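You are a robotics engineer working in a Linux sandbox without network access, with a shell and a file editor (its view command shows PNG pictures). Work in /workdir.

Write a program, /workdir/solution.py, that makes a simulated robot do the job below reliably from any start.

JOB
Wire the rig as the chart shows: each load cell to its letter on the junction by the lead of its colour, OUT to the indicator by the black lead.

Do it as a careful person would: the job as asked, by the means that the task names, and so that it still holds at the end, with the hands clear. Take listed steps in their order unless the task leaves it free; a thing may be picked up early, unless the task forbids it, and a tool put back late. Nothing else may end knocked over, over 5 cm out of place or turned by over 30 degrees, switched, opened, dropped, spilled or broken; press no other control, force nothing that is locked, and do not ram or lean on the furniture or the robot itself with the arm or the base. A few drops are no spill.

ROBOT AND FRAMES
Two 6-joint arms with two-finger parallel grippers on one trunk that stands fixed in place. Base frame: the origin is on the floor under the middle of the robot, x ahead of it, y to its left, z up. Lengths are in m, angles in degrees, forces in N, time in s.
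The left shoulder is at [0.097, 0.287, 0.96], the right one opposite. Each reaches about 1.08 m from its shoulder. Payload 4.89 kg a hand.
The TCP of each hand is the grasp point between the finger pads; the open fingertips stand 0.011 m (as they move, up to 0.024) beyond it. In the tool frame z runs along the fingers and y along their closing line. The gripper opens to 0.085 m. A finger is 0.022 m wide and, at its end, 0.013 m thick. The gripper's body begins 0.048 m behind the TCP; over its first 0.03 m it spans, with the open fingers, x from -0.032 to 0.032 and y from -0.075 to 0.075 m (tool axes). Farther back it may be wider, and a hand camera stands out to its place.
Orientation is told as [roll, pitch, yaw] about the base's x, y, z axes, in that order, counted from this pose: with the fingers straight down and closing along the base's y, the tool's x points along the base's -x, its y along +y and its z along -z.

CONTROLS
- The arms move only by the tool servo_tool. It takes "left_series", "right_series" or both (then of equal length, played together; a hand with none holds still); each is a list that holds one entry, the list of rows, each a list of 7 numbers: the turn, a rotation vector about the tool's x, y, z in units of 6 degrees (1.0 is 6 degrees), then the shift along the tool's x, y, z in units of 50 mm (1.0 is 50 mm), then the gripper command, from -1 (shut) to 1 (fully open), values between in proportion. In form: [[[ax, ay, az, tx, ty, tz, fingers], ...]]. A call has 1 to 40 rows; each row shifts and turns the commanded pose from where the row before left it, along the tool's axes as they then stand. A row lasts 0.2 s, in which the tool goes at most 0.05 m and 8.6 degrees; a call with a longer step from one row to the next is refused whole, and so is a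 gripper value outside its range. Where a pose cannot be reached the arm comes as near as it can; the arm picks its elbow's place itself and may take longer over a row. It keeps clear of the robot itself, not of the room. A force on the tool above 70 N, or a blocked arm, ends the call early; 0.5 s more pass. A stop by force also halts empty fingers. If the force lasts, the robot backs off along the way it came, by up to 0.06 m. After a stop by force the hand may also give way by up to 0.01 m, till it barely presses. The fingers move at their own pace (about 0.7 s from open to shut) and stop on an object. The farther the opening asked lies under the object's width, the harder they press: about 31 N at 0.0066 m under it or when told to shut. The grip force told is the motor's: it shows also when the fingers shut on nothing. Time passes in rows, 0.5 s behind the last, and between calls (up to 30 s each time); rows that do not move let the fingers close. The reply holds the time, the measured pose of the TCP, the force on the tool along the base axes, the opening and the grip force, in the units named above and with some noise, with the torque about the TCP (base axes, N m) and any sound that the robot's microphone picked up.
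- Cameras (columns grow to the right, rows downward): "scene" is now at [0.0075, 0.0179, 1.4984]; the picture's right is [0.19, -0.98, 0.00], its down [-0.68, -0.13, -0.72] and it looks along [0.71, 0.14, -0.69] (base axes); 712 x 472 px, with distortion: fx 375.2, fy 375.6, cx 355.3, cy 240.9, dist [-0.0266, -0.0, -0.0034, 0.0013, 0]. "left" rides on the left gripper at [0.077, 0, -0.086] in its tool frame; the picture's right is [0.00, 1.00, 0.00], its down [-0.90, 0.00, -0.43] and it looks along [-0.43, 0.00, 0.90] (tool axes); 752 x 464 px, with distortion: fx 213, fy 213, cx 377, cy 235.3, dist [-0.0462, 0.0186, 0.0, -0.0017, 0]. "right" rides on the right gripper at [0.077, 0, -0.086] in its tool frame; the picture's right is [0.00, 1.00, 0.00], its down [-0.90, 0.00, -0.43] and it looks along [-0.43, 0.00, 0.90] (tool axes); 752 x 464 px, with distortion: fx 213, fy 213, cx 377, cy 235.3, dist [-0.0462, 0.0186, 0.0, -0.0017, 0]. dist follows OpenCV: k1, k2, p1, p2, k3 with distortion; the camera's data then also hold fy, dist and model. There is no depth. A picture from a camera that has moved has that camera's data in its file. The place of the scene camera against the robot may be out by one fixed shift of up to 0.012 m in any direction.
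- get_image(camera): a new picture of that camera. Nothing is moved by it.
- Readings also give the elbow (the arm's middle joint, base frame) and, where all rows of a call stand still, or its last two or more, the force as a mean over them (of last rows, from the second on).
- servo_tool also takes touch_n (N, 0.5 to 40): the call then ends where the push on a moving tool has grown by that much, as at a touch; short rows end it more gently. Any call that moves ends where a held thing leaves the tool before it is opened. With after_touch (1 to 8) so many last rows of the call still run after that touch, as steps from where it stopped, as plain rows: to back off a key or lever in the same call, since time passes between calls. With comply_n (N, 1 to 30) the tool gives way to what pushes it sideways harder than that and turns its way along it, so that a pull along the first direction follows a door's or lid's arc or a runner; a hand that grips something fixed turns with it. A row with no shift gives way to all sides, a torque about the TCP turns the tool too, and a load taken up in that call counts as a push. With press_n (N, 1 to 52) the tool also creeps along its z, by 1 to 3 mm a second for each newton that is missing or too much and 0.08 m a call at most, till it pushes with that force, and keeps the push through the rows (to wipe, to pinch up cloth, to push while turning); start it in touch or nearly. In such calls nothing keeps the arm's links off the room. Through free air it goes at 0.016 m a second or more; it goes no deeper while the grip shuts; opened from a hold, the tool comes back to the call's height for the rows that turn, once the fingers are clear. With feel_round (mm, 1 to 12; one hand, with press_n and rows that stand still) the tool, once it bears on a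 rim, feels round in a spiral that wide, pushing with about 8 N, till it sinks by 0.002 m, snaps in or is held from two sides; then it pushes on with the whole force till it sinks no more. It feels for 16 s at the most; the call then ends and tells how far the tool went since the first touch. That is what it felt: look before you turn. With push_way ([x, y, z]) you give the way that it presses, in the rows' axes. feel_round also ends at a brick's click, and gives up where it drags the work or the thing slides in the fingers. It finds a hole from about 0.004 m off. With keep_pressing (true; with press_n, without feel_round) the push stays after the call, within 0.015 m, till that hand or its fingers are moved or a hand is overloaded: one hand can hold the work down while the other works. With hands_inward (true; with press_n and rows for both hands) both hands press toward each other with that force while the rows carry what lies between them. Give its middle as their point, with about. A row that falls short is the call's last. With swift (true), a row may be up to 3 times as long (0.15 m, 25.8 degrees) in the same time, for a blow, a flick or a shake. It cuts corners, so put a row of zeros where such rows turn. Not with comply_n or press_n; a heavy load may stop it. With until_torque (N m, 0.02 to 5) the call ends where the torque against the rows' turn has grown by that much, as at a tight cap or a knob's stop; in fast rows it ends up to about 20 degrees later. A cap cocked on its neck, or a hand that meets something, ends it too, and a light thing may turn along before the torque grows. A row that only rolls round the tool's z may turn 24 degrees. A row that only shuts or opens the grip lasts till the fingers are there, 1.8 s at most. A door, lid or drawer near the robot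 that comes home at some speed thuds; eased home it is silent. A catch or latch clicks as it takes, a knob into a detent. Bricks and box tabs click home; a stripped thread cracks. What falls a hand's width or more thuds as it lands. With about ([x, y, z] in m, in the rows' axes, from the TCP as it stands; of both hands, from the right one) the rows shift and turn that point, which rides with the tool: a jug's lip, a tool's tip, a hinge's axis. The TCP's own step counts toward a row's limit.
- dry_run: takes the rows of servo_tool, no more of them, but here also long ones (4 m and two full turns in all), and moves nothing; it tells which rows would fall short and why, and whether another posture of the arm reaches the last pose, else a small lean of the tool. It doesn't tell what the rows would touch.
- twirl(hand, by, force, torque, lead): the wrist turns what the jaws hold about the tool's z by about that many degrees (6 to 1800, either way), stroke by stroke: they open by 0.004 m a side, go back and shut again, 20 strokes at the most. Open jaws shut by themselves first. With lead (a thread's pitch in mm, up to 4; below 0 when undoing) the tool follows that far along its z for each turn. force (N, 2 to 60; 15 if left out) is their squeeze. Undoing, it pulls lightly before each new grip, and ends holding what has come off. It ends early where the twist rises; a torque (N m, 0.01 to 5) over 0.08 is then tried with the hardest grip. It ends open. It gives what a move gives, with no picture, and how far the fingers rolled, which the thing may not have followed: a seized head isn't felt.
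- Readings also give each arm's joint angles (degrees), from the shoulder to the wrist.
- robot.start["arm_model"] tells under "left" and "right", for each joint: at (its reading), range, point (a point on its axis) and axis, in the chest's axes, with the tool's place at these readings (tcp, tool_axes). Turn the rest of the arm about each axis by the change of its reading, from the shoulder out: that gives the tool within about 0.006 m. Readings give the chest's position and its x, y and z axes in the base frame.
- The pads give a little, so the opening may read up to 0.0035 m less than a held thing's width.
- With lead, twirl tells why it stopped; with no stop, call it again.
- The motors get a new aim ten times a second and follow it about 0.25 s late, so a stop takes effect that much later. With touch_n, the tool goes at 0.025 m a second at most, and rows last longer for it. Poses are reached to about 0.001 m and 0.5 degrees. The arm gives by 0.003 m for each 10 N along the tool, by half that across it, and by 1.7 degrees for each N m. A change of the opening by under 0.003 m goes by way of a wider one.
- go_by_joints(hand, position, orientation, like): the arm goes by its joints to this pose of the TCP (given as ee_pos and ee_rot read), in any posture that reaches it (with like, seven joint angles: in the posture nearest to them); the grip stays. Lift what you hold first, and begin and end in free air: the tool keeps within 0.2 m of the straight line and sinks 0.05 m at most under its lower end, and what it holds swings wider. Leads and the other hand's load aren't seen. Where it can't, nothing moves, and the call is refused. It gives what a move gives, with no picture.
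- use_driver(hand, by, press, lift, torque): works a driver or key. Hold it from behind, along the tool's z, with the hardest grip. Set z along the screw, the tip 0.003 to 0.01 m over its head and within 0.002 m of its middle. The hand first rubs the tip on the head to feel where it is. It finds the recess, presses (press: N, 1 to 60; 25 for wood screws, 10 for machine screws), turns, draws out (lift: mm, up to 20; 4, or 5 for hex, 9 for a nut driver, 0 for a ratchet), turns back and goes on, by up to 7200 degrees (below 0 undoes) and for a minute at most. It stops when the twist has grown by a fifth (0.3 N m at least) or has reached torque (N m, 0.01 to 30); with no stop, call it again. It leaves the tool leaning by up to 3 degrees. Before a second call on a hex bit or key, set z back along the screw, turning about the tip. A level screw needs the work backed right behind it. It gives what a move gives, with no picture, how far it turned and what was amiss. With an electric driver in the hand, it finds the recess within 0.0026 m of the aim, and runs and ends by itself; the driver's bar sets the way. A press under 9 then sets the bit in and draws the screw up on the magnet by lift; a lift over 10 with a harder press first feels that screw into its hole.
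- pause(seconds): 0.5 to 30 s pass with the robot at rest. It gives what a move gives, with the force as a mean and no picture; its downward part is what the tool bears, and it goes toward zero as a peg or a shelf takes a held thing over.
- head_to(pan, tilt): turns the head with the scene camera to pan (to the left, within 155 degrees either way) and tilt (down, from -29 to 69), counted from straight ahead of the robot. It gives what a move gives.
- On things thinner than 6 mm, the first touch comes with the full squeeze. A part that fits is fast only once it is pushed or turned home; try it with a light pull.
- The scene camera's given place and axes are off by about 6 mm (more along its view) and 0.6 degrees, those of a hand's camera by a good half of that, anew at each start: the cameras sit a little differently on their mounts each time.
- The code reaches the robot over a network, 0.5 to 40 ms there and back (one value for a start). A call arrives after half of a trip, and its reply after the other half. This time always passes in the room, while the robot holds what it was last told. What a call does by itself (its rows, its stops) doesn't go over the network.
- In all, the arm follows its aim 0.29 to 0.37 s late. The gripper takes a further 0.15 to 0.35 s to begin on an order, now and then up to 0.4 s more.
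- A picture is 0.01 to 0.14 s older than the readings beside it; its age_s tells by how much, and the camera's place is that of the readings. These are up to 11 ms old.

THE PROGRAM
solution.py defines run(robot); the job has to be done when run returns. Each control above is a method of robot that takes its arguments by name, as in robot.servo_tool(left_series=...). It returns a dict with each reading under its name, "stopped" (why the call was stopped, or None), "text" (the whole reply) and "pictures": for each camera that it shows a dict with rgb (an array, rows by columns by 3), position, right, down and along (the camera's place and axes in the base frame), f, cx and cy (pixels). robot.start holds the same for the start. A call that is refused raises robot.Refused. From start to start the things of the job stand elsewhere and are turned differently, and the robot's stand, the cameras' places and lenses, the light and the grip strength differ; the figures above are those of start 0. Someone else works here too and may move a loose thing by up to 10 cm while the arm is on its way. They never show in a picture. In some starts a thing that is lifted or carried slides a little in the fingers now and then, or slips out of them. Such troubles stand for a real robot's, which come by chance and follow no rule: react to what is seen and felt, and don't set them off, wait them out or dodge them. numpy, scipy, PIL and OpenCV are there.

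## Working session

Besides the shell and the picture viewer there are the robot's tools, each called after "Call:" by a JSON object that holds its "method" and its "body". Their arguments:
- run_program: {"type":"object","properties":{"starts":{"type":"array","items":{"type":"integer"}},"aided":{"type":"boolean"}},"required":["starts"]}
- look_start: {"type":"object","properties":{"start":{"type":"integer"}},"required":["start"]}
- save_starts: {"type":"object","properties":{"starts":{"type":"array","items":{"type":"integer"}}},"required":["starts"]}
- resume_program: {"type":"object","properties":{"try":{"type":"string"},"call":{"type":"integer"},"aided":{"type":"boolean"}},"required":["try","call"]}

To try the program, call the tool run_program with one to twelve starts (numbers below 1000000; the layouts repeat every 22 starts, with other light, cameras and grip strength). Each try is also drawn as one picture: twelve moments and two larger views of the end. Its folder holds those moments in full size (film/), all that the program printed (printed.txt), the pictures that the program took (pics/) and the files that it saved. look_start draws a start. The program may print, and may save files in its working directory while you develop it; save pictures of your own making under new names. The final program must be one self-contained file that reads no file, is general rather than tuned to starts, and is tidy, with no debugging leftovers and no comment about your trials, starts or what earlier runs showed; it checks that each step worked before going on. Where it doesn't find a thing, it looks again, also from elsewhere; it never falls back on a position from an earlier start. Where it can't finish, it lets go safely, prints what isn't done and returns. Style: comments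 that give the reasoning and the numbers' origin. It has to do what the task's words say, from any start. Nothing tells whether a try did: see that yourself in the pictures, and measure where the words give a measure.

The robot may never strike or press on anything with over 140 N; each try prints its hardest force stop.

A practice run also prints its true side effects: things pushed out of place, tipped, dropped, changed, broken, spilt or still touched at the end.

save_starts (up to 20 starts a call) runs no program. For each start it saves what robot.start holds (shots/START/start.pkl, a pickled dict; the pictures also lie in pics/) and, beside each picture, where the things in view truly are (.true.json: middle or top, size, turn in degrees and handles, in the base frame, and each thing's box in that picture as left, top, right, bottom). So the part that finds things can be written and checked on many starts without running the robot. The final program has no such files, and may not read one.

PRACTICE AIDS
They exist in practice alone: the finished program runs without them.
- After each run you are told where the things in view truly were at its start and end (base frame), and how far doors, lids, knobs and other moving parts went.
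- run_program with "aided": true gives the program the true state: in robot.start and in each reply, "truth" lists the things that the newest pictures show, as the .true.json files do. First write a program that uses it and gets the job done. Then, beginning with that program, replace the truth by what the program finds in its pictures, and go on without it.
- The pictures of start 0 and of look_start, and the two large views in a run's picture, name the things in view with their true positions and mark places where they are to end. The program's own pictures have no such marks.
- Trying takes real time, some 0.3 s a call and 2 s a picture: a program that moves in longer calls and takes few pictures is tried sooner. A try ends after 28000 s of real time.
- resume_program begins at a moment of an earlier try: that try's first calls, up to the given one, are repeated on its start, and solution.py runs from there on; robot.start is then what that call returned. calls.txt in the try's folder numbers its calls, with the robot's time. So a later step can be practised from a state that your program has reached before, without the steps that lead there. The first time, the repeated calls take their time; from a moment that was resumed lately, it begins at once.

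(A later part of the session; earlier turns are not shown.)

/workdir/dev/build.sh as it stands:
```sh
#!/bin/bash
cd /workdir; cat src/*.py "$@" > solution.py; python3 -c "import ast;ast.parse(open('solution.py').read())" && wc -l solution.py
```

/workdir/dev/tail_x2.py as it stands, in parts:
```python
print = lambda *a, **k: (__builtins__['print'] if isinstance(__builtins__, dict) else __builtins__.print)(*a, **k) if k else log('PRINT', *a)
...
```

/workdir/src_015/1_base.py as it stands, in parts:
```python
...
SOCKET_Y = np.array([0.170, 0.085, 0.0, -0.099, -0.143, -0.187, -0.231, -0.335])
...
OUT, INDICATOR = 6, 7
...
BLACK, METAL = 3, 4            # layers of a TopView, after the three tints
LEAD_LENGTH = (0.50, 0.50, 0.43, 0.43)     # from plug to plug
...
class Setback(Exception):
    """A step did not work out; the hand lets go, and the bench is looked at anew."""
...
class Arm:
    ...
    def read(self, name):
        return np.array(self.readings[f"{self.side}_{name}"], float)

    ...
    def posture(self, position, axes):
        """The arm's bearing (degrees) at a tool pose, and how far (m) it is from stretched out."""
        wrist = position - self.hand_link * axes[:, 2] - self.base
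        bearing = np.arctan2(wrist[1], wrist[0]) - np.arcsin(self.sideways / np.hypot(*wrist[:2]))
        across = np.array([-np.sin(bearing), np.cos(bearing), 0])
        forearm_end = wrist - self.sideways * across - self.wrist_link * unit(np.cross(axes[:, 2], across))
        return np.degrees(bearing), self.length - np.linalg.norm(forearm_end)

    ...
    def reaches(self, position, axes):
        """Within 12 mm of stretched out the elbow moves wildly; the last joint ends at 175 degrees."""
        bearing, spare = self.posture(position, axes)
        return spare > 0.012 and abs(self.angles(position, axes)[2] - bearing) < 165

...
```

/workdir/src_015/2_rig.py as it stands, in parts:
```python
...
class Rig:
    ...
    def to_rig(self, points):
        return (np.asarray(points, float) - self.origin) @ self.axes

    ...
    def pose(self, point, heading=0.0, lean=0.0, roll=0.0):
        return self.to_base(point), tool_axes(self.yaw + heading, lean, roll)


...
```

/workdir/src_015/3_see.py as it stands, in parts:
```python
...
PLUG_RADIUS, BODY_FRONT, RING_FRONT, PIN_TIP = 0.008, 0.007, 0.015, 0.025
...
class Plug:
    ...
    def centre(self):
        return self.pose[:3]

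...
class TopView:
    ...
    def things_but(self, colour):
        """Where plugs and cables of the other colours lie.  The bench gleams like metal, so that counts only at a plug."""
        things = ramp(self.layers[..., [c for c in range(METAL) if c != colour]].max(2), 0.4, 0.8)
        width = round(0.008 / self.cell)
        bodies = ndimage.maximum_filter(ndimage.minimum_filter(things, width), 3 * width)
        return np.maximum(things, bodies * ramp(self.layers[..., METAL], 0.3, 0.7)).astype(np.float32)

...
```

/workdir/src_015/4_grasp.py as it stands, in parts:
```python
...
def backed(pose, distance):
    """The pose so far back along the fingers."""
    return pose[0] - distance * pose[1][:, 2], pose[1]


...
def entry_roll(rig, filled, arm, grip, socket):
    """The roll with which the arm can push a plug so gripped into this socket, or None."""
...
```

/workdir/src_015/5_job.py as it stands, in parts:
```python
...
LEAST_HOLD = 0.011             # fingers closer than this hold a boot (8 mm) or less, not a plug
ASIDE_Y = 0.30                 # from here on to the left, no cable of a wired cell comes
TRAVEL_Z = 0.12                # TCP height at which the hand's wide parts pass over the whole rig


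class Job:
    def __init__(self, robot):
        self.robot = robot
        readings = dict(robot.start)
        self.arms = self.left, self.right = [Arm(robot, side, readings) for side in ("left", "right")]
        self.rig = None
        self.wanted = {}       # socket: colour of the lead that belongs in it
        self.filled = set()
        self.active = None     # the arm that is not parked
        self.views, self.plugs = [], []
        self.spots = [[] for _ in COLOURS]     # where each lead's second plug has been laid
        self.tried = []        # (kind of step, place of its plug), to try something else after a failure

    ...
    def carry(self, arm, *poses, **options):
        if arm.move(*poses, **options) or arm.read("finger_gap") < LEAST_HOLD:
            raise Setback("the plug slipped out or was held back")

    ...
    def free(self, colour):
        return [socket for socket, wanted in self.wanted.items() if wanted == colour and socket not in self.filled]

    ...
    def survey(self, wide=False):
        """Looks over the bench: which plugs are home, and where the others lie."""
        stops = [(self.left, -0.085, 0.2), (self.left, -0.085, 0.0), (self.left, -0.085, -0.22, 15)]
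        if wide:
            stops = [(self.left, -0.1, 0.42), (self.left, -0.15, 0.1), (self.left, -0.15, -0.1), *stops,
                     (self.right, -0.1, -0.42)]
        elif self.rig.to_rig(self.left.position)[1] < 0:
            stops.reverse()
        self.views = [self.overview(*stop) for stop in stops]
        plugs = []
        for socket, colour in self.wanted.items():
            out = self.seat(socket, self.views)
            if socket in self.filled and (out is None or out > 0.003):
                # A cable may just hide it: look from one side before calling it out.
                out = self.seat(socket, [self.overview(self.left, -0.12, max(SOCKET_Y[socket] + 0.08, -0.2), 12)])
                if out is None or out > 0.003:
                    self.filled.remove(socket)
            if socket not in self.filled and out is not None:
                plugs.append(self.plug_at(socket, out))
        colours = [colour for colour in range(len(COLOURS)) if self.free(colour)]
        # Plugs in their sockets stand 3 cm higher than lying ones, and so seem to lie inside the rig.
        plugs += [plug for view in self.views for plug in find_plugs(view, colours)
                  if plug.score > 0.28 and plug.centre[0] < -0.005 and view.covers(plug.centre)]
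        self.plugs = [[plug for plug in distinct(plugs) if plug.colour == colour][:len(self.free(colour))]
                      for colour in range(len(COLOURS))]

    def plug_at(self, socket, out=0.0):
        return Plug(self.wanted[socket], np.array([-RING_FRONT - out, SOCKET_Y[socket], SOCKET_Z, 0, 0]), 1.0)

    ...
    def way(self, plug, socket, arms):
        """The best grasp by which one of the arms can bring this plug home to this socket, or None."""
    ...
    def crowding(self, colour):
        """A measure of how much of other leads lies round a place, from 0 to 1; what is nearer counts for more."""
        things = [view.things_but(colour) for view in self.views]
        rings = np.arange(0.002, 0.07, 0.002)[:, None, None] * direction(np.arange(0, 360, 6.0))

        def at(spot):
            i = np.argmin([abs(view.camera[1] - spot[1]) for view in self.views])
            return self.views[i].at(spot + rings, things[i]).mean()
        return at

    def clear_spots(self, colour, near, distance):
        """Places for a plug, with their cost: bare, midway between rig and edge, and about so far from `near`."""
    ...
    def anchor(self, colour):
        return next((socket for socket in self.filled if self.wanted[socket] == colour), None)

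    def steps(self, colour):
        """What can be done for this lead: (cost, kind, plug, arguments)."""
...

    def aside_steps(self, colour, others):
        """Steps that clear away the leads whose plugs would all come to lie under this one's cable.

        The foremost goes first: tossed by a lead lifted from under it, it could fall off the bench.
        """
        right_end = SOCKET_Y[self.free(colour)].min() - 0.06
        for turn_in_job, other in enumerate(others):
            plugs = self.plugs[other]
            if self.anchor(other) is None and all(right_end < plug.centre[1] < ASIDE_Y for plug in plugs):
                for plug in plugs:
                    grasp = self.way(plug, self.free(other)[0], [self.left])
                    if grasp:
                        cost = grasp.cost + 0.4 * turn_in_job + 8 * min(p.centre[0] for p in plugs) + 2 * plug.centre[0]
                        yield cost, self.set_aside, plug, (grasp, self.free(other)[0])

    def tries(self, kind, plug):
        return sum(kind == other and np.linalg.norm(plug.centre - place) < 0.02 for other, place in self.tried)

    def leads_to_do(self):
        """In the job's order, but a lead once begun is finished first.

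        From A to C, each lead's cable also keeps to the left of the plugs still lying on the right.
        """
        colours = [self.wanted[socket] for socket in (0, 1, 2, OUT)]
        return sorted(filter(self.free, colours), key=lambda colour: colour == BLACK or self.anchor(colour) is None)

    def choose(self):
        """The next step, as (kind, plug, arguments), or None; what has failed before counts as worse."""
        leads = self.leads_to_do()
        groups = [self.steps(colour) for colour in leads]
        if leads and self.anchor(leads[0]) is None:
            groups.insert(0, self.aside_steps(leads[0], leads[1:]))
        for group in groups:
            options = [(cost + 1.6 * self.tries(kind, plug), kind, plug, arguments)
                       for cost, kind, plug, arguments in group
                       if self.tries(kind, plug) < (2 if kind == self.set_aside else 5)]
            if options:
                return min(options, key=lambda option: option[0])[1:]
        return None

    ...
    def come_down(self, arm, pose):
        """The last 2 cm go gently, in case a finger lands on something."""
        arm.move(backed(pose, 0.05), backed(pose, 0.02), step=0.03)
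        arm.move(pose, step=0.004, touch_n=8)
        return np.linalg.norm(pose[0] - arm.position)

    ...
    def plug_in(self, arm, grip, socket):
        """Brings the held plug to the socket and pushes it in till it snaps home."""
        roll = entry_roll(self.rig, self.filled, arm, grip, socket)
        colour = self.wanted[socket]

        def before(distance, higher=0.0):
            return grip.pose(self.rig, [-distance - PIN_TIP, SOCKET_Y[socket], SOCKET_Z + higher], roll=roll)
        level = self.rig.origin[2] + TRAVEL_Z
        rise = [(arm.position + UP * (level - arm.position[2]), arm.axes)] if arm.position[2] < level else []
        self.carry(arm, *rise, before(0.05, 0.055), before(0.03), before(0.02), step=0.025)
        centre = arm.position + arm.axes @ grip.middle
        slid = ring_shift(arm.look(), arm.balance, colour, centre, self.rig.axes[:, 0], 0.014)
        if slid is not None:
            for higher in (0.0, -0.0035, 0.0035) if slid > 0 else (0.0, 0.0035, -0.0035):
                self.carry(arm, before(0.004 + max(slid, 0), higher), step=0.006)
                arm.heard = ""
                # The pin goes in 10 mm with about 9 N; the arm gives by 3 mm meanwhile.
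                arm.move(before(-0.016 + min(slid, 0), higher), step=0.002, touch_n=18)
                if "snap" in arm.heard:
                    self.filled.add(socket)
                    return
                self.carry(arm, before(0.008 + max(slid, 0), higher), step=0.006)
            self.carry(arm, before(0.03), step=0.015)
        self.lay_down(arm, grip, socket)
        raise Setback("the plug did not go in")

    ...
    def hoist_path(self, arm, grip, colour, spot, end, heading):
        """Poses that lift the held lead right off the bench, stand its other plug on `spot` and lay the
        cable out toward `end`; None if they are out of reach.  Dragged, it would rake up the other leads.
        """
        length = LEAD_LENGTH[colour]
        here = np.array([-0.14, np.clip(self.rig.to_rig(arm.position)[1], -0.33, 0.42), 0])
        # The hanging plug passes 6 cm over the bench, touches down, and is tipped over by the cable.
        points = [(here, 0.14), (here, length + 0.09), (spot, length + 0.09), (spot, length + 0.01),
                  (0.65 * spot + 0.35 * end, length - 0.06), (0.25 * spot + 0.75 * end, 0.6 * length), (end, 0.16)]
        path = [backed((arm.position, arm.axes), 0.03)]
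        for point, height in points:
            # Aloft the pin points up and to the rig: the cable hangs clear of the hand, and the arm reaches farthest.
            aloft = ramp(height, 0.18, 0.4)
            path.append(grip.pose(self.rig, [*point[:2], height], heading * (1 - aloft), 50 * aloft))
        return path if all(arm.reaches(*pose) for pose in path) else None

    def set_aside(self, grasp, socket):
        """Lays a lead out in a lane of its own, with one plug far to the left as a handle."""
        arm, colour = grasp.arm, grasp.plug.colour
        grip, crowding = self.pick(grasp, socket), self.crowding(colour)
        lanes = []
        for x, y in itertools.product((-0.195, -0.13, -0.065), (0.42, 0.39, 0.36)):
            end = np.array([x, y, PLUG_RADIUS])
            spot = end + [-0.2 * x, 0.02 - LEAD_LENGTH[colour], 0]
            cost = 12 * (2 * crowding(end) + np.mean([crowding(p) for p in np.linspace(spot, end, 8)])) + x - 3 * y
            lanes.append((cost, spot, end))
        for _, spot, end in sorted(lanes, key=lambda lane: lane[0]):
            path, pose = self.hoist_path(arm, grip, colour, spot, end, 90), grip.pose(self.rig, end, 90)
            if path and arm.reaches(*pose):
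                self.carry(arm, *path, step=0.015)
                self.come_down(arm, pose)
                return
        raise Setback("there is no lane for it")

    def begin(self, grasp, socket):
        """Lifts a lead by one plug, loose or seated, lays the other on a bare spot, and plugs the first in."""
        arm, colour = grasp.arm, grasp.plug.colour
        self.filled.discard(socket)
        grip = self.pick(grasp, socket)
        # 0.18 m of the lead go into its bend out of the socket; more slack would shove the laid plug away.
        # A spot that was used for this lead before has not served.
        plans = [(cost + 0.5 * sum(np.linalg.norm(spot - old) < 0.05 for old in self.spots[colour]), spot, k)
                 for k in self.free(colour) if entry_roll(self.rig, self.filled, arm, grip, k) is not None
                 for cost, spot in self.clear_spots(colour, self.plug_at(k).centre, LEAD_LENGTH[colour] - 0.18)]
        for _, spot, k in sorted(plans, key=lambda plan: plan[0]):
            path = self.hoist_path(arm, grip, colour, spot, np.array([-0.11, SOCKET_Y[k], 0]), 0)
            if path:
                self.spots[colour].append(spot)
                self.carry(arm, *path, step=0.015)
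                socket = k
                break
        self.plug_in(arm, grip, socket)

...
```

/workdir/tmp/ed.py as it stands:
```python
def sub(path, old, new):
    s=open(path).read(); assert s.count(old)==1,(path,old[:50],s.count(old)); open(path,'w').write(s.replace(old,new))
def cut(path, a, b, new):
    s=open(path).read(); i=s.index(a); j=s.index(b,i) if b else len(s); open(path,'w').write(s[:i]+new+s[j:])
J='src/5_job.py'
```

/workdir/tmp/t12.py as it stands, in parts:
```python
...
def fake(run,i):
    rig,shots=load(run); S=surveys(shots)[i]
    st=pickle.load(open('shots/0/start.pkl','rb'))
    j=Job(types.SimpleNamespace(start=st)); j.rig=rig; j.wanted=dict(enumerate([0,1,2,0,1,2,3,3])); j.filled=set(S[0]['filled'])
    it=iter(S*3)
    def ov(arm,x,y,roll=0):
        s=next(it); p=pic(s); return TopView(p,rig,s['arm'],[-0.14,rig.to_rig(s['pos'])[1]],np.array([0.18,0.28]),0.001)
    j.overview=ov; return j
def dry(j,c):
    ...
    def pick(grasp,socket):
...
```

View /workdir/tmp/b.png

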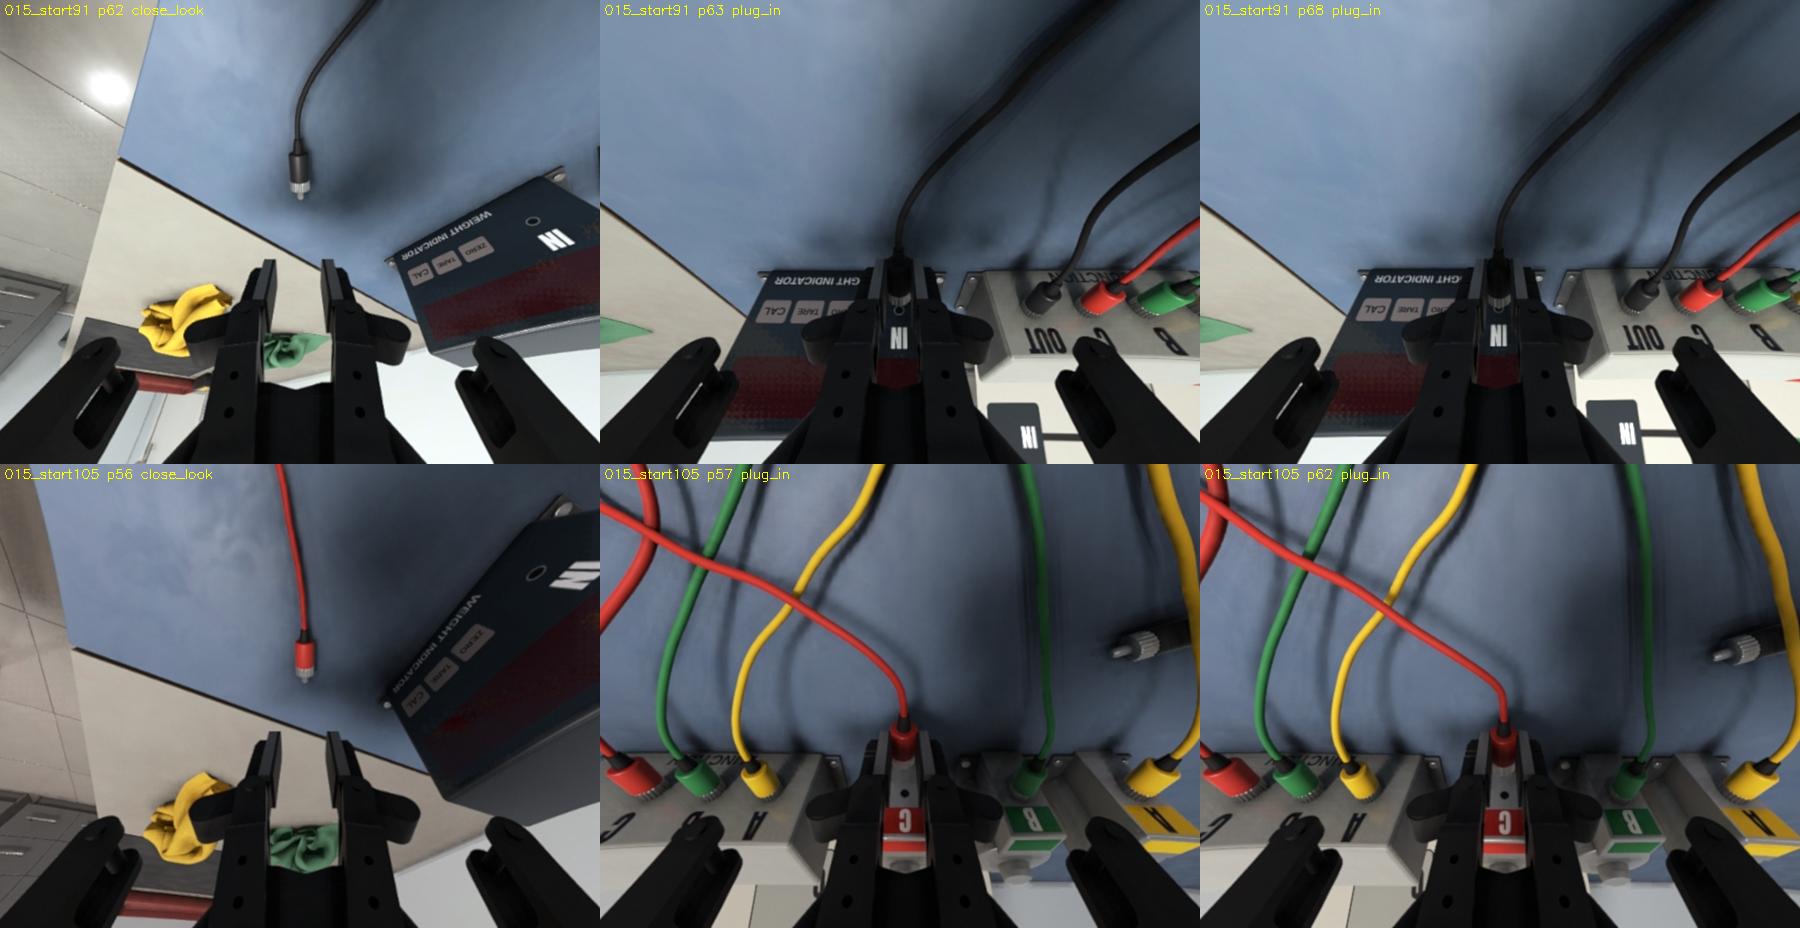

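View /workdir/tmp/a.png

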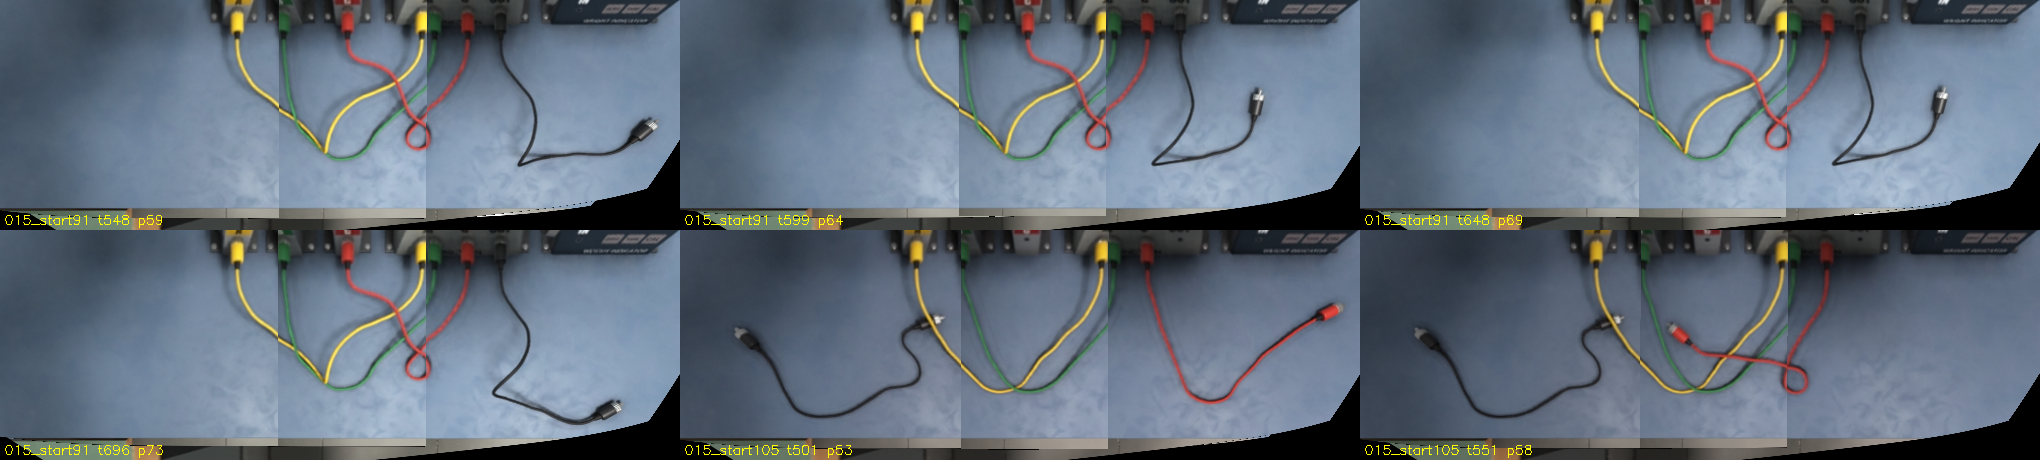

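```bash
cd /workdir && python3 - <<'P'
exec(open('tmp/ed.py').read())
sub(J,'''ASIDE_Y = 0.30                 # from here on to the left, no cable of a wired cell comes
''','''ASIDE_Y = 0.30                 # from here on to the left, no cable of a wired cell comes
EDGE_X = -0.26                 # the bench's front edge is 1 cm beyond this
''')
sub(J,'''        self.filled = set()
''','''        self.filled = set()    # sockets whose plug is home
        self.entered = set()   # sockets that a plug has been pushed at
''')
sub(J,'''        stops = [(self.left, -0.085, 0.2), (self.left, -0.085, 0.0), (self.left, -0.085, -0.22, 15)]
        if wide:
            stops = [(self.left, -0.1, 0.42), (self.left, -0.15, 0.1), (self.left, -0.15, -0.1), *stops,
                     (self.right, -0.1, -0.42)]
''','''        stops = [(self.left, -0.11, 0.45, -15), (self.left, -0.085, 0.2), (self.left, -0.085, 0.0),
                 (self.left, -0.085, -0.22, 15)]
        if wide:
            stops = [(self.left, -0.15, -0.1), (self.left, -0.15, 0.1), (self.left, -0.15, 0.35), *stops,
                     (self.right, -0.1, -0.42)]
''')
sub(J,'''            if socket not in self.filled and out is not None:
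''','''            if socket in self.entered - self.filled and out is not None:
''')
sub(J,'''        things = [view.things_but(colour) for view in self.views]
''','''        things = [view.things_but(colour) * (view.points[..., 0] > EDGE_X) for view in self.views]
''')
cut(J,'    def aside_steps(','    def tries(','''    def lies_within(self, colour, right, left):
        """Whether the lead is loose, with its plugs between these y."""
        places = [plug.centre[1] for plug in self.plugs[colour]]
        return self.anchor(colour) is None and bool(places) and right < min(places) and max(places) < left

    def aside_steps(self, colour):
        """Steps that clear a lead away from before the cells, where other cables would come to cover it."""
        if self.lies_within(colour, JUNCTION_Y, ASIDE_Y):
            socket = self.free(colour)[0]
            for plug in self.plugs[colour]:
                grasp = self.way(plug, socket, [self.left])
                if grasp:
                    # By its front plug, if that can be had: set_aside counts on the way its kink then falls.
                    yield grasp.cost + 12 * plug.centre[0], self.set_aside, plug, (grasp, socket)

''')
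cut(J,'    def leads_to_do(','    def choose(','''    def leads_to_do(self):
        """The cells' leads from A to C, then the black one.

        But a lead once begun is finished first, and next comes one whose plugs lie
        in front of junction A, where another cable would come to cover them.
        """
        colours = [self.wanted[socket] for socket in (0, 1, 2, OUT)]
        return sorted(filter(self.free, colours), key=lambda colour: (
            colour == BLACK, self.anchor(colour) is None, not self.lies_within(colour, SOCKET_Y[3] - 0.06, JUNCTION_Y)))

''')
sub(J,'''        groups = [self.steps(colour) for colour in leads]
        if leads and self.anchor(leads[0]) is None:
            groups.insert(0, self.aside_steps(leads[0], leads[1:]))
        for group in groups:
''','''        to_clear = leads[1:] if leads and self.anchor(leads[0]) is None else []
        for group in [*map(self.aside_steps, to_clear), *map(self.steps, leads)]:
''')
sub(J,'''EDGE_X = -0.26 ''','''JUNCTION_Y = -0.06             # about where the cells end and the junction begins
EDGE_X = -0.26 ''')
sub(J,'''        colour = self.wanted[socket]

        def before(''','''        colour = self.wanted[socket]
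        self.entered.add(socket)

        def before(''')
sub(J,'''        here = np.array([-0.14, np.clip(self.rig.to_rig(arm.position)[1], -0.33, 0.42), 0])
''','''        # A lead that was set aside is first drawn to the left, out from under the wired cables.
        y = self.rig.to_rig(arm.position)[1]
        here = np.array([-0.14, 0.5 if y > ASIDE_Y else max(y, -0.33), 0])
''')
cut(J,'    def set_aside(','    def begin(','''    def set_aside(self, grasp, socket):
        """Lays a lead out to the left, as far as there is room and reach, with the held plug as a handle."""
        arm, colour = grasp.arm, grasp.plug.colour
        grip, crowding = self.pick(grasp, socket), self.crowding(colour)
        # The lead keeps the bend that it was stored with, as a kink 0.12 m deep toward the bench's edge.
        shares = np.linspace(0, 1, 11)
        kink = np.outer(0.12 * (1 - np.abs(2 * shares - 1)) ** 1.5, [-1, 0, 0])
        lanes = []
        for x, y, slant in itertools.product((-0.03, -0.07, -0.11), np.arange(0.33, 0.64, 0.03), (0.03, 0.07)):
            end = np.array([x, y, PLUG_RADIUS])
            spot = end + [-slant, 0.02 - LEAD_LENGTH[colour], 0]
            lane = spot + np.outer(shares, end - spot) + kink
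            cost = 12 * (crowding(end) + max(map(crowding, lane))) + 10 * max(EDGE_X - lane[:, 0].min(), 0) + x - 2 * y
            lanes.append((cost, spot, end))
        for _, spot, end in sorted(lanes, key=lambda lane: lane[0]):
            path = self.hoist_path(arm, grip, colour, spot, end, 90)
            # It must still be within reach if it rolls or is nudged by a few cm.
            if path and arm.reaches(*backed(grip.pose(self.rig, end + [0.02, 0.02, 0], 70), 0.08)):
                self.carry(arm, *path, step=0.015)
                self.come_down(arm, grip.pose(self.rig, end, 90))
                return
        raise Setback("there is no lane for it")

''')
cut(J,'''        # 0.18 m of the lead go into''','''        for _, spot, k in sorted(plans''','''        plans = []
        for k, second in itertools.permutations(self.free(colour)):
            if entry_roll(self.rig, self.filled, arm, grip, k) is not None:
                # 0.18 m of the lead go into its bend out of the socket; more slack would shove the laid plug away.
                for cost, spot in self.clear_spots(colour, self.plug_at(k).centre, LEAD_LENGTH[colour] - 0.18):
                    # Carried back across its own cable, the second plug would twist it into a loop.
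                    cost += 0.6 * ((spot[1] - SOCKET_Y[k]) * (SOCKET_Y[second] - SOCKET_Y[k]) < 0)
                    # A spot that was used for this lead before has not served.
                    cost += 0.5 * sum(np.linalg.norm(spot - old) < 0.05 for old in self.spots[colour])
                    plans.append((cost, spot, k))
''')
P
cat > tmp/t16.py <<'P'
import sys; sys.path.insert(0,'dev'); sys.path.insert(0,'tmp')
from t12 import *
seen={}
for d in sorted(glob.glob('/workdir/runs/01[345]_start*')): seen[int(d.split('start')[1])%22]=d.split('/')[-1]
for n in map(int,sys.argv[1:]):
    j=fake(seen[n],0); j.survey(); print(n,j.leads_to_do(),end=' '); c=j.choose(); print(c[0].__name__,c[1].colour,c[1].pose[:2].round(2),end=''); t=time.time(); dry(j,c); print(f'  {time.time()-t:.1f}s',[round(j.left.posture(*j.rig.pose([-0.11,0.45,0.22],0,0,-15))[1],3)])
P
python3 tmp/t16.py 0 1 11 15 17 20 3 6 9 | cut -c1-330
```

```text
0 [0, 1, 2, 3] set_aside 2 [-0.24  0.1 ]     hoist [-0.14  0.22] [-0.11  0.63] True
  0.4s [np.float64(0.069)]
1 [0, 1, 2, 3] set_aside 2 [-0.2   0.04]     hoist [-0.14  0.22] [-0.11  0.63] True
  0.3s [np.float64(0.069)]
11 [1, 0, 2, 3] set_aside 2 [-0.23  0.15]     hoist [-0.14  0.22] [-0.11  0.63] False     hoist [-0.1   0.22] [-0.07  0.63] False     hoist [-0.14  0.22] [-0.07  0.63] False     hoist [-0.18  0.22] [-0.11  0.63] False     hoist [-0.1   0.22] [-0.03  0.63] False     hoist [-0.1   0.19] [-0.07  0.6 ] False     hoist [-0.06  0.22] 
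  0.4s [np.float64(0.02)]
15 [1, 0, 2, 3] set_aside 2 [-0.23  0.07]     hoist [-0.14  0.22] [-0.11  0.63] True
  0.3s [np.float64(0.069)]
17 [1, 0, 2, 3] set_aside 2 [-0.1   0.22]     hoist [-0.18  0.22] [-0.11  0.63] True
  0.4s [np.float64(0.046)]
20 [1, 0, 2, 3] set_aside 2 [-0.13  0.22]     hoist [-0.18  0.22] [-0.11  0.63] True
  0.3s [np.float64(0.068)]
3 [0, 1, 2, 3] set_aside 2 [-0.24  0.04]     hoist [-0.1   0.22] [-0.07  0.63] False     hoist [-0.14  0.22] [-0.11  0.63] True
  0.4s [np.float64(0.046)]
6 [0, 1, 2, 3] set_aside 2 [-0.22  0.15]     hoist [-0.14  0.22] [-0.11  0.63] True
  0.3s [np.float64(0.09)]
9 [0, 1, 2, 3] set_aside 2 [-0.19  0.18]     hoist [-0.06  0.22] [-0.03  0.63] False     hoist [-0.1   0.22] [-0.07  0.63] False     hoist [-0.1   0.22] [-0.03  0.63] False     hoist [-0.06  0.19] [-0.03  0.6 ] False     hoist [-0.18  0.22] [-0.11  0.63] True
  0.4s [np.float64(0.045)]
```

```bash
cd /workdir && python3 tmp/t16.py 11 | rev | cut -c1-100 | rev && dev/build.sh dev/log.py dev/tail_x2.py
```

```text
bash: rev: command not found
bash: rev: command not found
Exception ignored on flushing sys.stdout:
BrokenPipeError: [Errno 32] Broken pipe
```

Call:
{"method": "run_program", "body": {"starts": [121,123,125,126,127,128,130,133,134,135,136,140]}}

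```text
start 121: the program ran to its end; ended at 647 s after 347 calls; force stops 0; side effects: none; picture: runs/016_start121/film.png
truly, at the start (base frame, m): red lead middle [0.7, 0.405, 0.743]; red plug middle [0.669, 0.53, 0.748], turned 2.0 degrees; red plug middle [0.721, 0.532, 0.748], turned 2.0 degrees; black lead middle [0.845, 0.342, 0.743]; black plug middle [0.834, 0.465, 0.748], turned -7.0 degrees; black plug middle [0.885, 0.459, 0.748], turned -6.0 degrees; yellow lead middle [0.675, 0.083, 0.743]; yellow plug middle [0.684, 0.226, 0.748], turned -35.0 degrees; yellow plug middle [0.726, 0.196, 0.748], turned -35.0 degrees; green lead middle [0.859, 0.106, 0.743]; green plug middle [0.812, 0.227, 0.748], turned -164.0 degrees; green plug middle [0.862, 0.242, 0.748], turned 16.0 degrees
truly, at the end (base frame, m): red lead middle [0.79, 0.275, 0.776]; red plug middle [0.88, 0.38, 0.78], turned -76.0 degrees; red plug middle [0.88, 0.193, 0.78], turned 90.0 degrees; black lead middle [0.762, 0.101, 0.759]; black plug middle [0.88, 0.149, 0.78], turned 89.0 degrees; black plug middle [0.88, 0.045, 0.78], turned 84.0 degrees; yellow lead middle [0.789, 0.414, 0.77]; yellow plug middle [0.88, 0.55, 0.78], turned -91.0 degrees; yellow plug middle [0.88, 0.281, 0.78], turned -88.0 degrees; green lead middle [0.762, 0.359, 0.762]; green plug middle [0.88, 0.465, 0.78], turned 169.0 degrees; green plug middle [0.88, 0.237, 0.78], turned 88.0 degrees; knurled weight top middle [0.3, 0.885, 0.768], turned 90.0 degrees

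start 123: the program ran to its end; ended at 556 s after 299 calls; force stops 0; side effects: none; picture: runs/016_start123/film.png
truly, at the start (base frame, m): red lead middle [0.806, 0.403, 0.743]; red plug middle [0.79, 0.504, 0.748], turned 31.0 degrees; red plug middle [0.834, 0.531, 0.748], turned 31.0 degrees; black lead middle [0.87, 0.311, 0.743]; black plug middle [0.837, 0.415, 0.748], turned 26.0 degrees; black plug middle [0.883, 0.438, 0.748], turned 26.0 degrees; yellow lead middle [0.709, -0.023, 0.743]; yellow plug middle [0.673, 0.111, 0.748], turned 4.0 degrees; yellow plug middle [0.725, 0.115, 0.748], turned 5.0 degrees; green lead middle [0.85, -0.064, 0.743]; green plug middle [0.784, 0.045, 0.748], turned -149.0 degrees; green plug middle [0.828, 0.072, 0.748], turned 31.0 degrees
truly, at the end (base frame, m): red lead middle [0.794, 0.206, 0.765]; red plug middle [0.88, 0.093, 0.78], turned 89.0 degrees; red plug middle [0.88, 0.28, 0.78], turned -69.0 degrees; black lead middle [0.771, 0.029, 0.758]; black plug middle [0.88, 0.049, 0.78], turned 89.0 degrees; black plug middle [0.88, -0.055, 0.78], turned -91.0 degrees; yellow lead middle [0.762, 0.318, 0.759]; yellow plug middle [0.88, 0.45, 0.78], turned -71.0 degrees; yellow plug middle [0.88, 0.181, 0.78], turned 88.0 degrees; green lead middle [0.784, 0.25, 0.762]; green plug middle [0.88, 0.137, 0.78], turned 90.0 degrees; green plug middle [0.88, 0.365, 0.779], turned -46.0 degrees; yellow duster middle [0.765, -0.497, 0.765]

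start 125: the program ran to its end; ended at 656 s after 347 calls; force stops 0; side effects: none; picture: runs/016_start125/film.png
truly, at the start (base frame, m): red lead middle [0.702, 0.236, 0.743]; red plug middle [0.66, 0.353, 0.748], turned 16.0 degrees; red plug middle [0.709, 0.367, 0.748], turned 16.0 degrees; black lead middle [0.823, 0.247, 0.743]; black plug middle [0.775, 0.361, 0.748], turned 11.0 degrees; black plug middle [0.826, 0.371, 0.748], turned 11.0 degrees; yellow lead middle [0.778, -0.12, 0.743]; yellow plug middle [0.692, -0.011, 0.748], turned 27.0 degrees; yellow plug middle [0.739, 0.013, 0.748], turned 28.0 degrees; green lead middle [0.767, 0.025, 0.744]; green plug middle [0.74, 0.153, 0.748], turned -179.0 degrees; green plug middle [0.792, 0.155, 0.748], turned 6.0 degrees
truly, at the end (base frame, m): red lead middle [0.78, 0.182, 0.761]; red plug middle [0.88, 0.093, 0.78], turned -86.0 degrees; red plug middle [0.88, 0.28, 0.78], turned 83.0 degrees; black lead middle [0.762, -0.003, 0.764]; black plug middle [0.88, -0.055, 0.78], turned -90.0 degrees; black plug middle [0.88, 0.049, 0.78], turned 95.0 degrees; yellow lead middle [0.763, 0.318, 0.758]; yellow plug middle [0.88, 0.45, 0.78], turned -80.0 degrees; yellow plug middle [0.88, 0.181, 0.78], turned 81.0 degrees; green lead middle [0.761, 0.251, 0.759]; green plug middle [0.88, 0.365, 0.78], turned 89.0 degrees; green plug middle [0.88, 0.137, 0.78], turned 92.0 degrees; knurled weight top middle [0.3, 0.785, 0.768], turned 90.0 degrees; yellow duster middle [0.765, -0.497, 0.765]

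start 126: the program ran to its end; ended at 546 s after 315 calls; force stops 0; side effects: rig red lead a on the floor; rig red lead b on the floor; picture: runs/016_start126/film.png
truly, at the start (base frame, m): red lead middle [0.772, 0.368, 0.745]; red plug middle [0.775, 0.492, 0.748], turned -8.0 degrees; red plug middle [0.827, 0.485, 0.748], turned -8.0 degrees; black lead middle [0.72, 0.294, 0.743]; black plug middle [0.753, 0.413, 0.748], turned -27.0 degrees; black plug middle [0.8, 0.389, 0.748], turned -27.0 degrees; yellow lead middle [0.713, -0.04, 0.744]; yellow plug middle [0.676, 0.092, 0.748], turned 7.0 degrees; yellow plug middle [0.725, 0.099, 0.748], turned 1.0 degrees; green lead middle [0.76, -0.05, 0.745]; green plug middle [0.799, 0.079, 0.747], turned 154.0 degrees; green plug middle [0.844, 0.052, 0.747], turned 157.0 degrees
truly, at the end (base frame, m): red lead middle [0.574, 0.585, 0.003]; red plug middle [0.47, 0.698, 0.008], turned 49.0 degrees; red plug middle [0.637, 0.705, 0.008], turned -8.0 degrees; black lead middle [0.762, -0.001, 0.758]; black plug middle [0.88, 0.049, 0.78], turned -75.0 degrees; black plug middle [0.88, -0.055, 0.78], turned 77.0 degrees; yellow lead middle [0.764, 0.31, 0.761]; yellow plug middle [0.88, 0.181, 0.779], turned -94.0 degrees; yellow plug middle [0.88, 0.45, 0.779], turned -86.0 degrees; green lead middle [0.762, 0.245, 0.763]; green plug middle [0.88, 0.137, 0.78], turned -93.0 degrees; green plug middle [0.88, 0.365, 0.78], turned -68.0 degrees; yellow duster middle [0.765, -0.497, 0.765]

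start 127: the program ran to its end; ended at 639 s after 348 calls; force stops 0; side effects: none; picture: runs/016_start127/film.png
truly, at the start (base frame, m): red lead middle [0.79, 0.417, 0.743]; red plug middle [0.79, 0.546, 0.748], turned -12.0 degrees; red plug middle [0.841, 0.535, 0.748], turned -12.0 degrees; black lead middle [0.788, 0.255, 0.743]; black plug middle [0.774, 0.35, 0.748], turned -18.0 degrees; black plug middle [0.824, 0.334, 0.748], turned -18.0 degrees; yellow lead middle [0.753, 0.007, 0.743]; yellow plug middle [0.672, 0.12, 0.748], turned 25.0 degrees; yellow plug middle [0.719, 0.142, 0.748], turned 25.0 degrees; green lead middle [0.854, 0.084, 0.743]; green plug middle [0.794, 0.192, 0.748], turned -148.0 degrees; green plug middle [0.838, 0.22, 0.748], turned 34.0 degrees
truly, at the end (base frame, m): red lead middle [0.78, 0.236, 0.76]; red plug middle [0.88, 0.143, 0.78], turned -77.0 degrees; red plug middle [0.88, 0.33, 0.78], turned 90.0 degrees; black lead middle [0.789, 0.026, 0.758]; black plug middle [0.88, 0.099, 0.78], turned 89.0 degrees; black plug middle [0.88, -0.005, 0.78], turned 104.0 degrees; yellow lead middle [0.763, 0.369, 0.757]; yellow plug middle [0.88, 0.5, 0.78], turned -91.0 degrees; yellow plug middle [0.88, 0.231, 0.78], turned 89.0 degrees; green lead middle [0.763, 0.311, 0.758]; green plug middle [0.88, 0.415, 0.78], turned 87.0 degrees; green plug middle [0.88, 0.187, 0.78], turned 89.0 degrees; yellow duster middle [0.765, -0.447, 0.765]

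start 128: the program ran to its end; ended at 556 s after 305 calls; force stops 0; side effects: none; picture: runs/016_start128/film.png
truly, at the start (base frame, m): red lead middle [0.785, 0.374, 0.744]; red plug middle [0.716, 0.48, 0.748], turned -160.0 degrees; red plug middle [0.762, 0.503, 0.748], turned -159.0 degrees; black lead middle [0.816, 0.315, 0.743]; black plug middle [0.804, 0.437, 0.748], turned -3.0 degrees; black plug middle [0.856, 0.433, 0.748], turned -4.0 degrees; yellow lead middle [0.697, -0.158, 0.743]; yellow plug middle [0.676, -0.021, 0.748], turned -2.0 degrees; yellow plug middle [0.728, -0.023, 0.748], turned -2.0 degrees; green lead middle [0.819, -0.036, 0.743]; green plug middle [0.752, 0.08, 0.748], turned -161.0 degrees; green plug middle [0.801, 0.097, 0.748], turned 20.0 degrees
truly, at the end (base frame, m): red lead middle [0.78, 0.186, 0.761]; red plug middle [0.88, 0.093, 0.78], turned -97.0 degrees; red plug middle [0.88, 0.28, 0.78], turned 73.0 degrees; black lead middle [0.762, 0.0, 0.76]; black plug middle [0.88, 0.049, 0.78], turned 89.0 degrees; black plug middle [0.88, -0.055, 0.78], turned 97.0 degrees; yellow lead middle [0.765, 0.32, 0.761]; yellow plug middle [0.88, 0.181, 0.78], turned -53.0 degrees; yellow plug middle [0.879, 0.45, 0.778], turned 102.0 degrees; green lead middle [0.782, 0.251, 0.763]; green plug middle [0.88, 0.137, 0.78], turned -78.0 degrees; green plug middle [0.88, 0.365, 0.78], turned 101.0 degrees; yellow duster middle [0.765, -0.497, 0.765]

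start 130: the program ran to its end; ended at 608 s after 324 calls; force stops 0; side effects: none; picture: runs/016_start130/film.png
truly, at the start (base frame, m): red lead middle [0.772, 0.398, 0.743]; red plug middle [0.763, 0.505, 0.748], turned 21.0 degrees; red plug middle [0.812, 0.523, 0.748], turned 21.0 degrees; black lead middle [0.818, 0.31, 0.743]; black plug middle [0.799, 0.432, 0.748], turned -3.0 degrees; black plug middle [0.851, 0.429, 0.748], turned -3.0 degrees; yellow lead middle [0.819, -0.118, 0.743]; yellow plug middle [0.796, 0.019, 0.748], turned -172.0 degrees; yellow plug middle [0.847, 0.018, 0.748], turned -1.0 degrees; green lead middle [0.795, 0.033, 0.743]; green plug middle [0.818, 0.164, 0.748], turned 157.0 degrees; green plug middle [0.866, 0.146, 0.748], turned 158.0 degrees
truly, at the end (base frame, m): red lead middle [0.786, 0.192, 0.761]; red plug middle [0.88, 0.093, 0.78], turned 73.0 degrees; red plug middle [0.88, 0.28, 0.78], turned -90.0 degrees; black lead middle [0.762, 0.0, 0.759]; black plug middle [0.88, 0.049, 0.78], turned 77.0 degrees; black plug middle [0.88, -0.055, 0.78], turned 88.0 degrees; yellow lead middle [0.766, 0.32, 0.758]; yellow plug middle [0.88, 0.181, 0.78], turned -89.0 degrees; yellow plug middle [0.88, 0.45, 0.78], turned 90.0 degrees; green lead middle [0.761, 0.251, 0.761]; green plug middle [0.88, 0.365, 0.779], turned 85.0 degrees; green plug middle [0.88, 0.137, 0.78], turned 89.0 degrees; yellow duster middle [0.765, -0.497, 0.765]

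start 133: the program ran to its end; ended at 586 s after 322 calls; force stops 0; side effects: none; picture: runs/016_start133/film.png
truly, at the start (base frame, m): red lead middle [0.766, 0.207, 0.745]; red plug middle [0.69, 0.315, 0.748], turned 25.0 degrees; red plug middle [0.736, 0.329, 0.748], turned 23.0 degrees; black lead middle [0.806, 0.268, 0.743]; black plug middle [0.792, 0.39, 0.748], turned -4.0 degrees; black plug middle [0.843, 0.386, 0.748], turned 173.0 degrees; yellow lead middle [0.712, -0.165, 0.743]; yellow plug middle [0.687, -0.029, 0.748], turned 0.0 degrees; yellow plug middle [0.739, -0.029, 0.748], turned 0.0 degrees; green lead middle [0.766, -0.014, 0.743]; green plug middle [0.726, 0.118, 0.748], turned 167.0 degrees; green plug middle [0.775, 0.106, 0.748], turned -13.0 degrees; yellow duster middle [0.765, -0.497, 0.765]
truly, at the end (base frame, m): red lead middle [0.779, 0.186, 0.761]; red plug middle [0.88, 0.093, 0.78], turned -90.0 degrees; red plug middle [0.88, 0.28, 0.78], turned 128.0 degrees; black lead middle [0.762, 0.0, 0.76]; black plug middle [0.88, 0.049, 0.78], turned -76.0 degrees; black plug middle [0.88, -0.055, 0.78], turned 111.0 degrees; yellow lead middle [0.767, 0.322, 0.762]; yellow plug middle [0.88, 0.181, 0.78], turned 75.0 degrees; yellow plug middle [0.88, 0.45, 0.78], turned 90.0 degrees; green lead middle [0.783, 0.253, 0.762]; green plug middle [0.88, 0.137, 0.78], turned 88.0 degrees; green plug middle [0.88, 0.365, 0.78], turned 89.0 degrees; yellow duster middle [0.765, -0.497, 0.765]

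start 134: the program ran to its end; ended at 585 s after 323 calls; force stops 0; side effects: none; picture: runs/016_start134/film.png
truly, at the start (base frame, m): red lead middle [0.702, 0.347, 0.743]; red plug middle [0.663, 0.47, 0.748], turned 6.0 degrees; red plug middle [0.715, 0.475, 0.748], turned 6.0 degrees; black lead middle [0.74, 0.261, 0.744]; black plug middle [0.759, 0.383, 0.748], turned 163.0 degrees; black plug middle [0.808, 0.365, 0.748], turned 159.0 degrees; yellow lead middle [0.675, -0.033, 0.743]; yellow plug middle [0.66, 0.109, 0.748], turned -16.0 degrees; yellow plug middle [0.709, 0.094, 0.748], turned -17.0 degrees; green lead middle [0.869, -0.151, 0.743]; green plug middle [0.811, -0.044, 0.748], turned -144.0 degrees; green plug middle [0.853, -0.014, 0.748], turned 36.0 degrees
truly, at the end (base frame, m): red lead middle [0.762, 0.191, 0.761]; red plug middle [0.88, 0.28, 0.78], turned 90.0 degrees; red plug middle [0.88, 0.093, 0.78], turned 92.0 degrees; black lead middle [0.762, 0.001, 0.76]; black plug middle [0.88, 0.049, 0.78], turned 86.0 degrees; black plug middle [0.88, -0.055, 0.78], turned 90.0 degrees; yellow lead middle [0.798, 0.317, 0.767]; yellow plug middle [0.879, 0.45, 0.779], turned -92.0 degrees; yellow plug middle [0.88, 0.181, 0.78], turned 87.0 degrees; green lead middle [0.765, 0.269, 0.761]; green plug middle [0.88, 0.365, 0.78], turned 90.0 degrees; green plug middle [0.88, 0.137, 0.78], turned 88.0 degrees; yellow duster middle [0.765, -0.497, 0.765]

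start 135: the program ran to its end; ended at 474 s after 269 calls; force stops 0; side effects: rig black lead a on the floor; rig black lead b on the floor; picture: runs/016_start135/film.png
truly, at the start (base frame, m): red lead middle [0.684, 0.251, 0.743]; red plug middle [0.656, 0.373, 0.748], turned -6.0 degrees; red plug middle [0.707, 0.367, 0.748], turned -6.0 degrees; black lead middle [0.741, 0.362, 0.743]; black plug middle [0.729, 0.488, 0.748], turned -35.0 degrees; black plug middle [0.771, 0.458, 0.748], turned -34.0 degrees; yellow lead middle [0.737, 0.078, 0.743]; yellow plug middle [0.713, 0.21, 0.748], turned 7.0 degrees; yellow plug middle [0.764, 0.216, 0.748], turned 7.0 degrees; green lead middle [0.852, -0.045, 0.743]; green plug middle [0.788, 0.065, 0.748], turned -150.0 degrees; green plug middle [0.833, 0.091, 0.748], turned 30.0 degrees
truly, at the end (base frame, m): red lead middle [0.781, 0.228, 0.764]; red plug middle [0.88, 0.143, 0.78], turned -88.0 degrees; red plug middle [0.88, 0.33, 0.78], turned -73.0 degrees; black lead middle [0.644, 0.859, 0.003]; black plug middle [0.553, 0.678, 0.008], turned 127.0 degrees; black plug middle [0.667, 1.052, 0.008], turned -36.0 degrees; yellow lead middle [0.78, 0.362, 0.765]; yellow plug middle [0.879, 0.231, 0.779], turned -73.0 degrees; yellow plug middle [0.88, 0.5, 0.78], turned -42.0 degrees; green lead middle [0.763, 0.315, 0.761]; green plug middle [0.88, 0.415, 0.78], turned -87.0 degrees; green plug middle [0.88, 0.187, 0.78], turned 86.0 degrees; yellow duster middle [0.765, -0.447, 0.765]

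start 136: the program ran to its end; ended at 576 s after 321 calls; force stops 0; side effects: none; picture: runs/016_start136/film.png
truly, at the start (base frame, m): red lead middle [0.718, 0.228, 0.745]; red plug middle [0.659, 0.344, 0.748], turned 15.0 degrees; red plug middle [0.709, 0.357, 0.747], turned 14.0 degrees; black lead middle [0.749, 0.315, 0.743]; black plug middle [0.757, 0.439, 0.748], turned -16.0 degrees; black plug middle [0.807, 0.424, 0.748], turned -15.0 degrees; yellow lead middle [0.729, -0.006, 0.743]; yellow plug middle [0.659, 0.113, 0.748], turned 20.0 degrees; yellow plug middle [0.708, 0.131, 0.748], turned 20.0 degrees; green lead middle [0.829, -0.044, 0.743]; green plug middle [0.796, 0.086, 0.748], turned -179.0 degrees; green plug middle [0.848, 0.089, 0.748], turned 177.0 degrees
truly, at the end (base frame, m): red lead middle [0.777, 0.183, 0.765]; red plug middle [0.88, 0.093, 0.78], turned -90.0 degrees; red plug middle [0.88, 0.28, 0.78], turned 93.0 degrees; black lead middle [0.762, -0.002, 0.759]; black plug middle [0.88, 0.049, 0.78], turned -89.0 degrees; black plug middle [0.88, -0.055, 0.78], turned 124.0 degrees; yellow lead middle [0.763, 0.319, 0.757]; yellow plug middle [0.879, 0.45, 0.78], turned 85.0 degrees; yellow plug middle [0.88, 0.181, 0.78], turned 97.0 degrees; green lead middle [0.782, 0.251, 0.76]; green plug middle [0.88, 0.137, 0.78], turned -88.0 degrees; green plug middle [0.879, 0.365, 0.779], turned 84.0 degrees; knurled weight top middle [0.3, 0.785, 0.768], turned 90.0 degrees; yellow duster middle [0.765, -0.497, 0.765]

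start 140: the program ran to its end; ended at 571 s after 322 calls; force stops 0; side effects: none; picture: runs/016_start140/film.png
truly, at the start (base frame, m): red lead middle [0.831, 0.392, 0.748]; red plug middle [0.74, 0.481, 0.748], turned -145.0 degrees; red plug middle [0.782, 0.511, 0.748], turned 35.0 degrees; black lead middle [0.753, 0.247, 0.743]; black plug middle [0.797, 0.363, 0.748], turned -33.0 degrees; black plug middle [0.84, 0.334, 0.748], turned -33.0 degrees; yellow lead middle [0.69, -0.114, 0.743]; yellow plug middle [0.653, 0.02, 0.748], turned 5.0 degrees; yellow plug middle [0.705, 0.024, 0.748], turned 5.0 degrees; green lead middle [0.855, -0.098, 0.743]; green plug middle [0.796, 0.014, 0.748], turned -152.0 degrees; green plug middle [0.842, 0.038, 0.748], turned 28.0 degrees
truly, at the end (base frame, m): red lead middle [0.783, 0.183, 0.764]; red plug middle [0.88, 0.093, 0.78], turned -88.0 degrees; red plug middle [0.88, 0.28, 0.78], turned -91.0 degrees; black lead middle [0.762, 0.002, 0.759]; black plug middle [0.88, 0.049, 0.78], turned 89.0 degrees; black plug middle [0.88, -0.055, 0.78], turned 84.0 degrees; yellow lead middle [0.762, 0.316, 0.758]; yellow plug middle [0.88, 0.45, 0.78], turned -88.0 degrees; yellow plug middle [0.88, 0.181, 0.78], turned -94.0 degrees; green lead middle [0.763, 0.261, 0.759]; green plug middle [0.88, 0.365, 0.78], turned 79.0 degrees; green plug middle [0.88, 0.137, 0.78], turned 77.0 degrees; knurled weight top middle [0.3, 0.785, 0.768], turned 90.0 degrees; yellow duster middle [0.765, -0.497, 0.765]
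```

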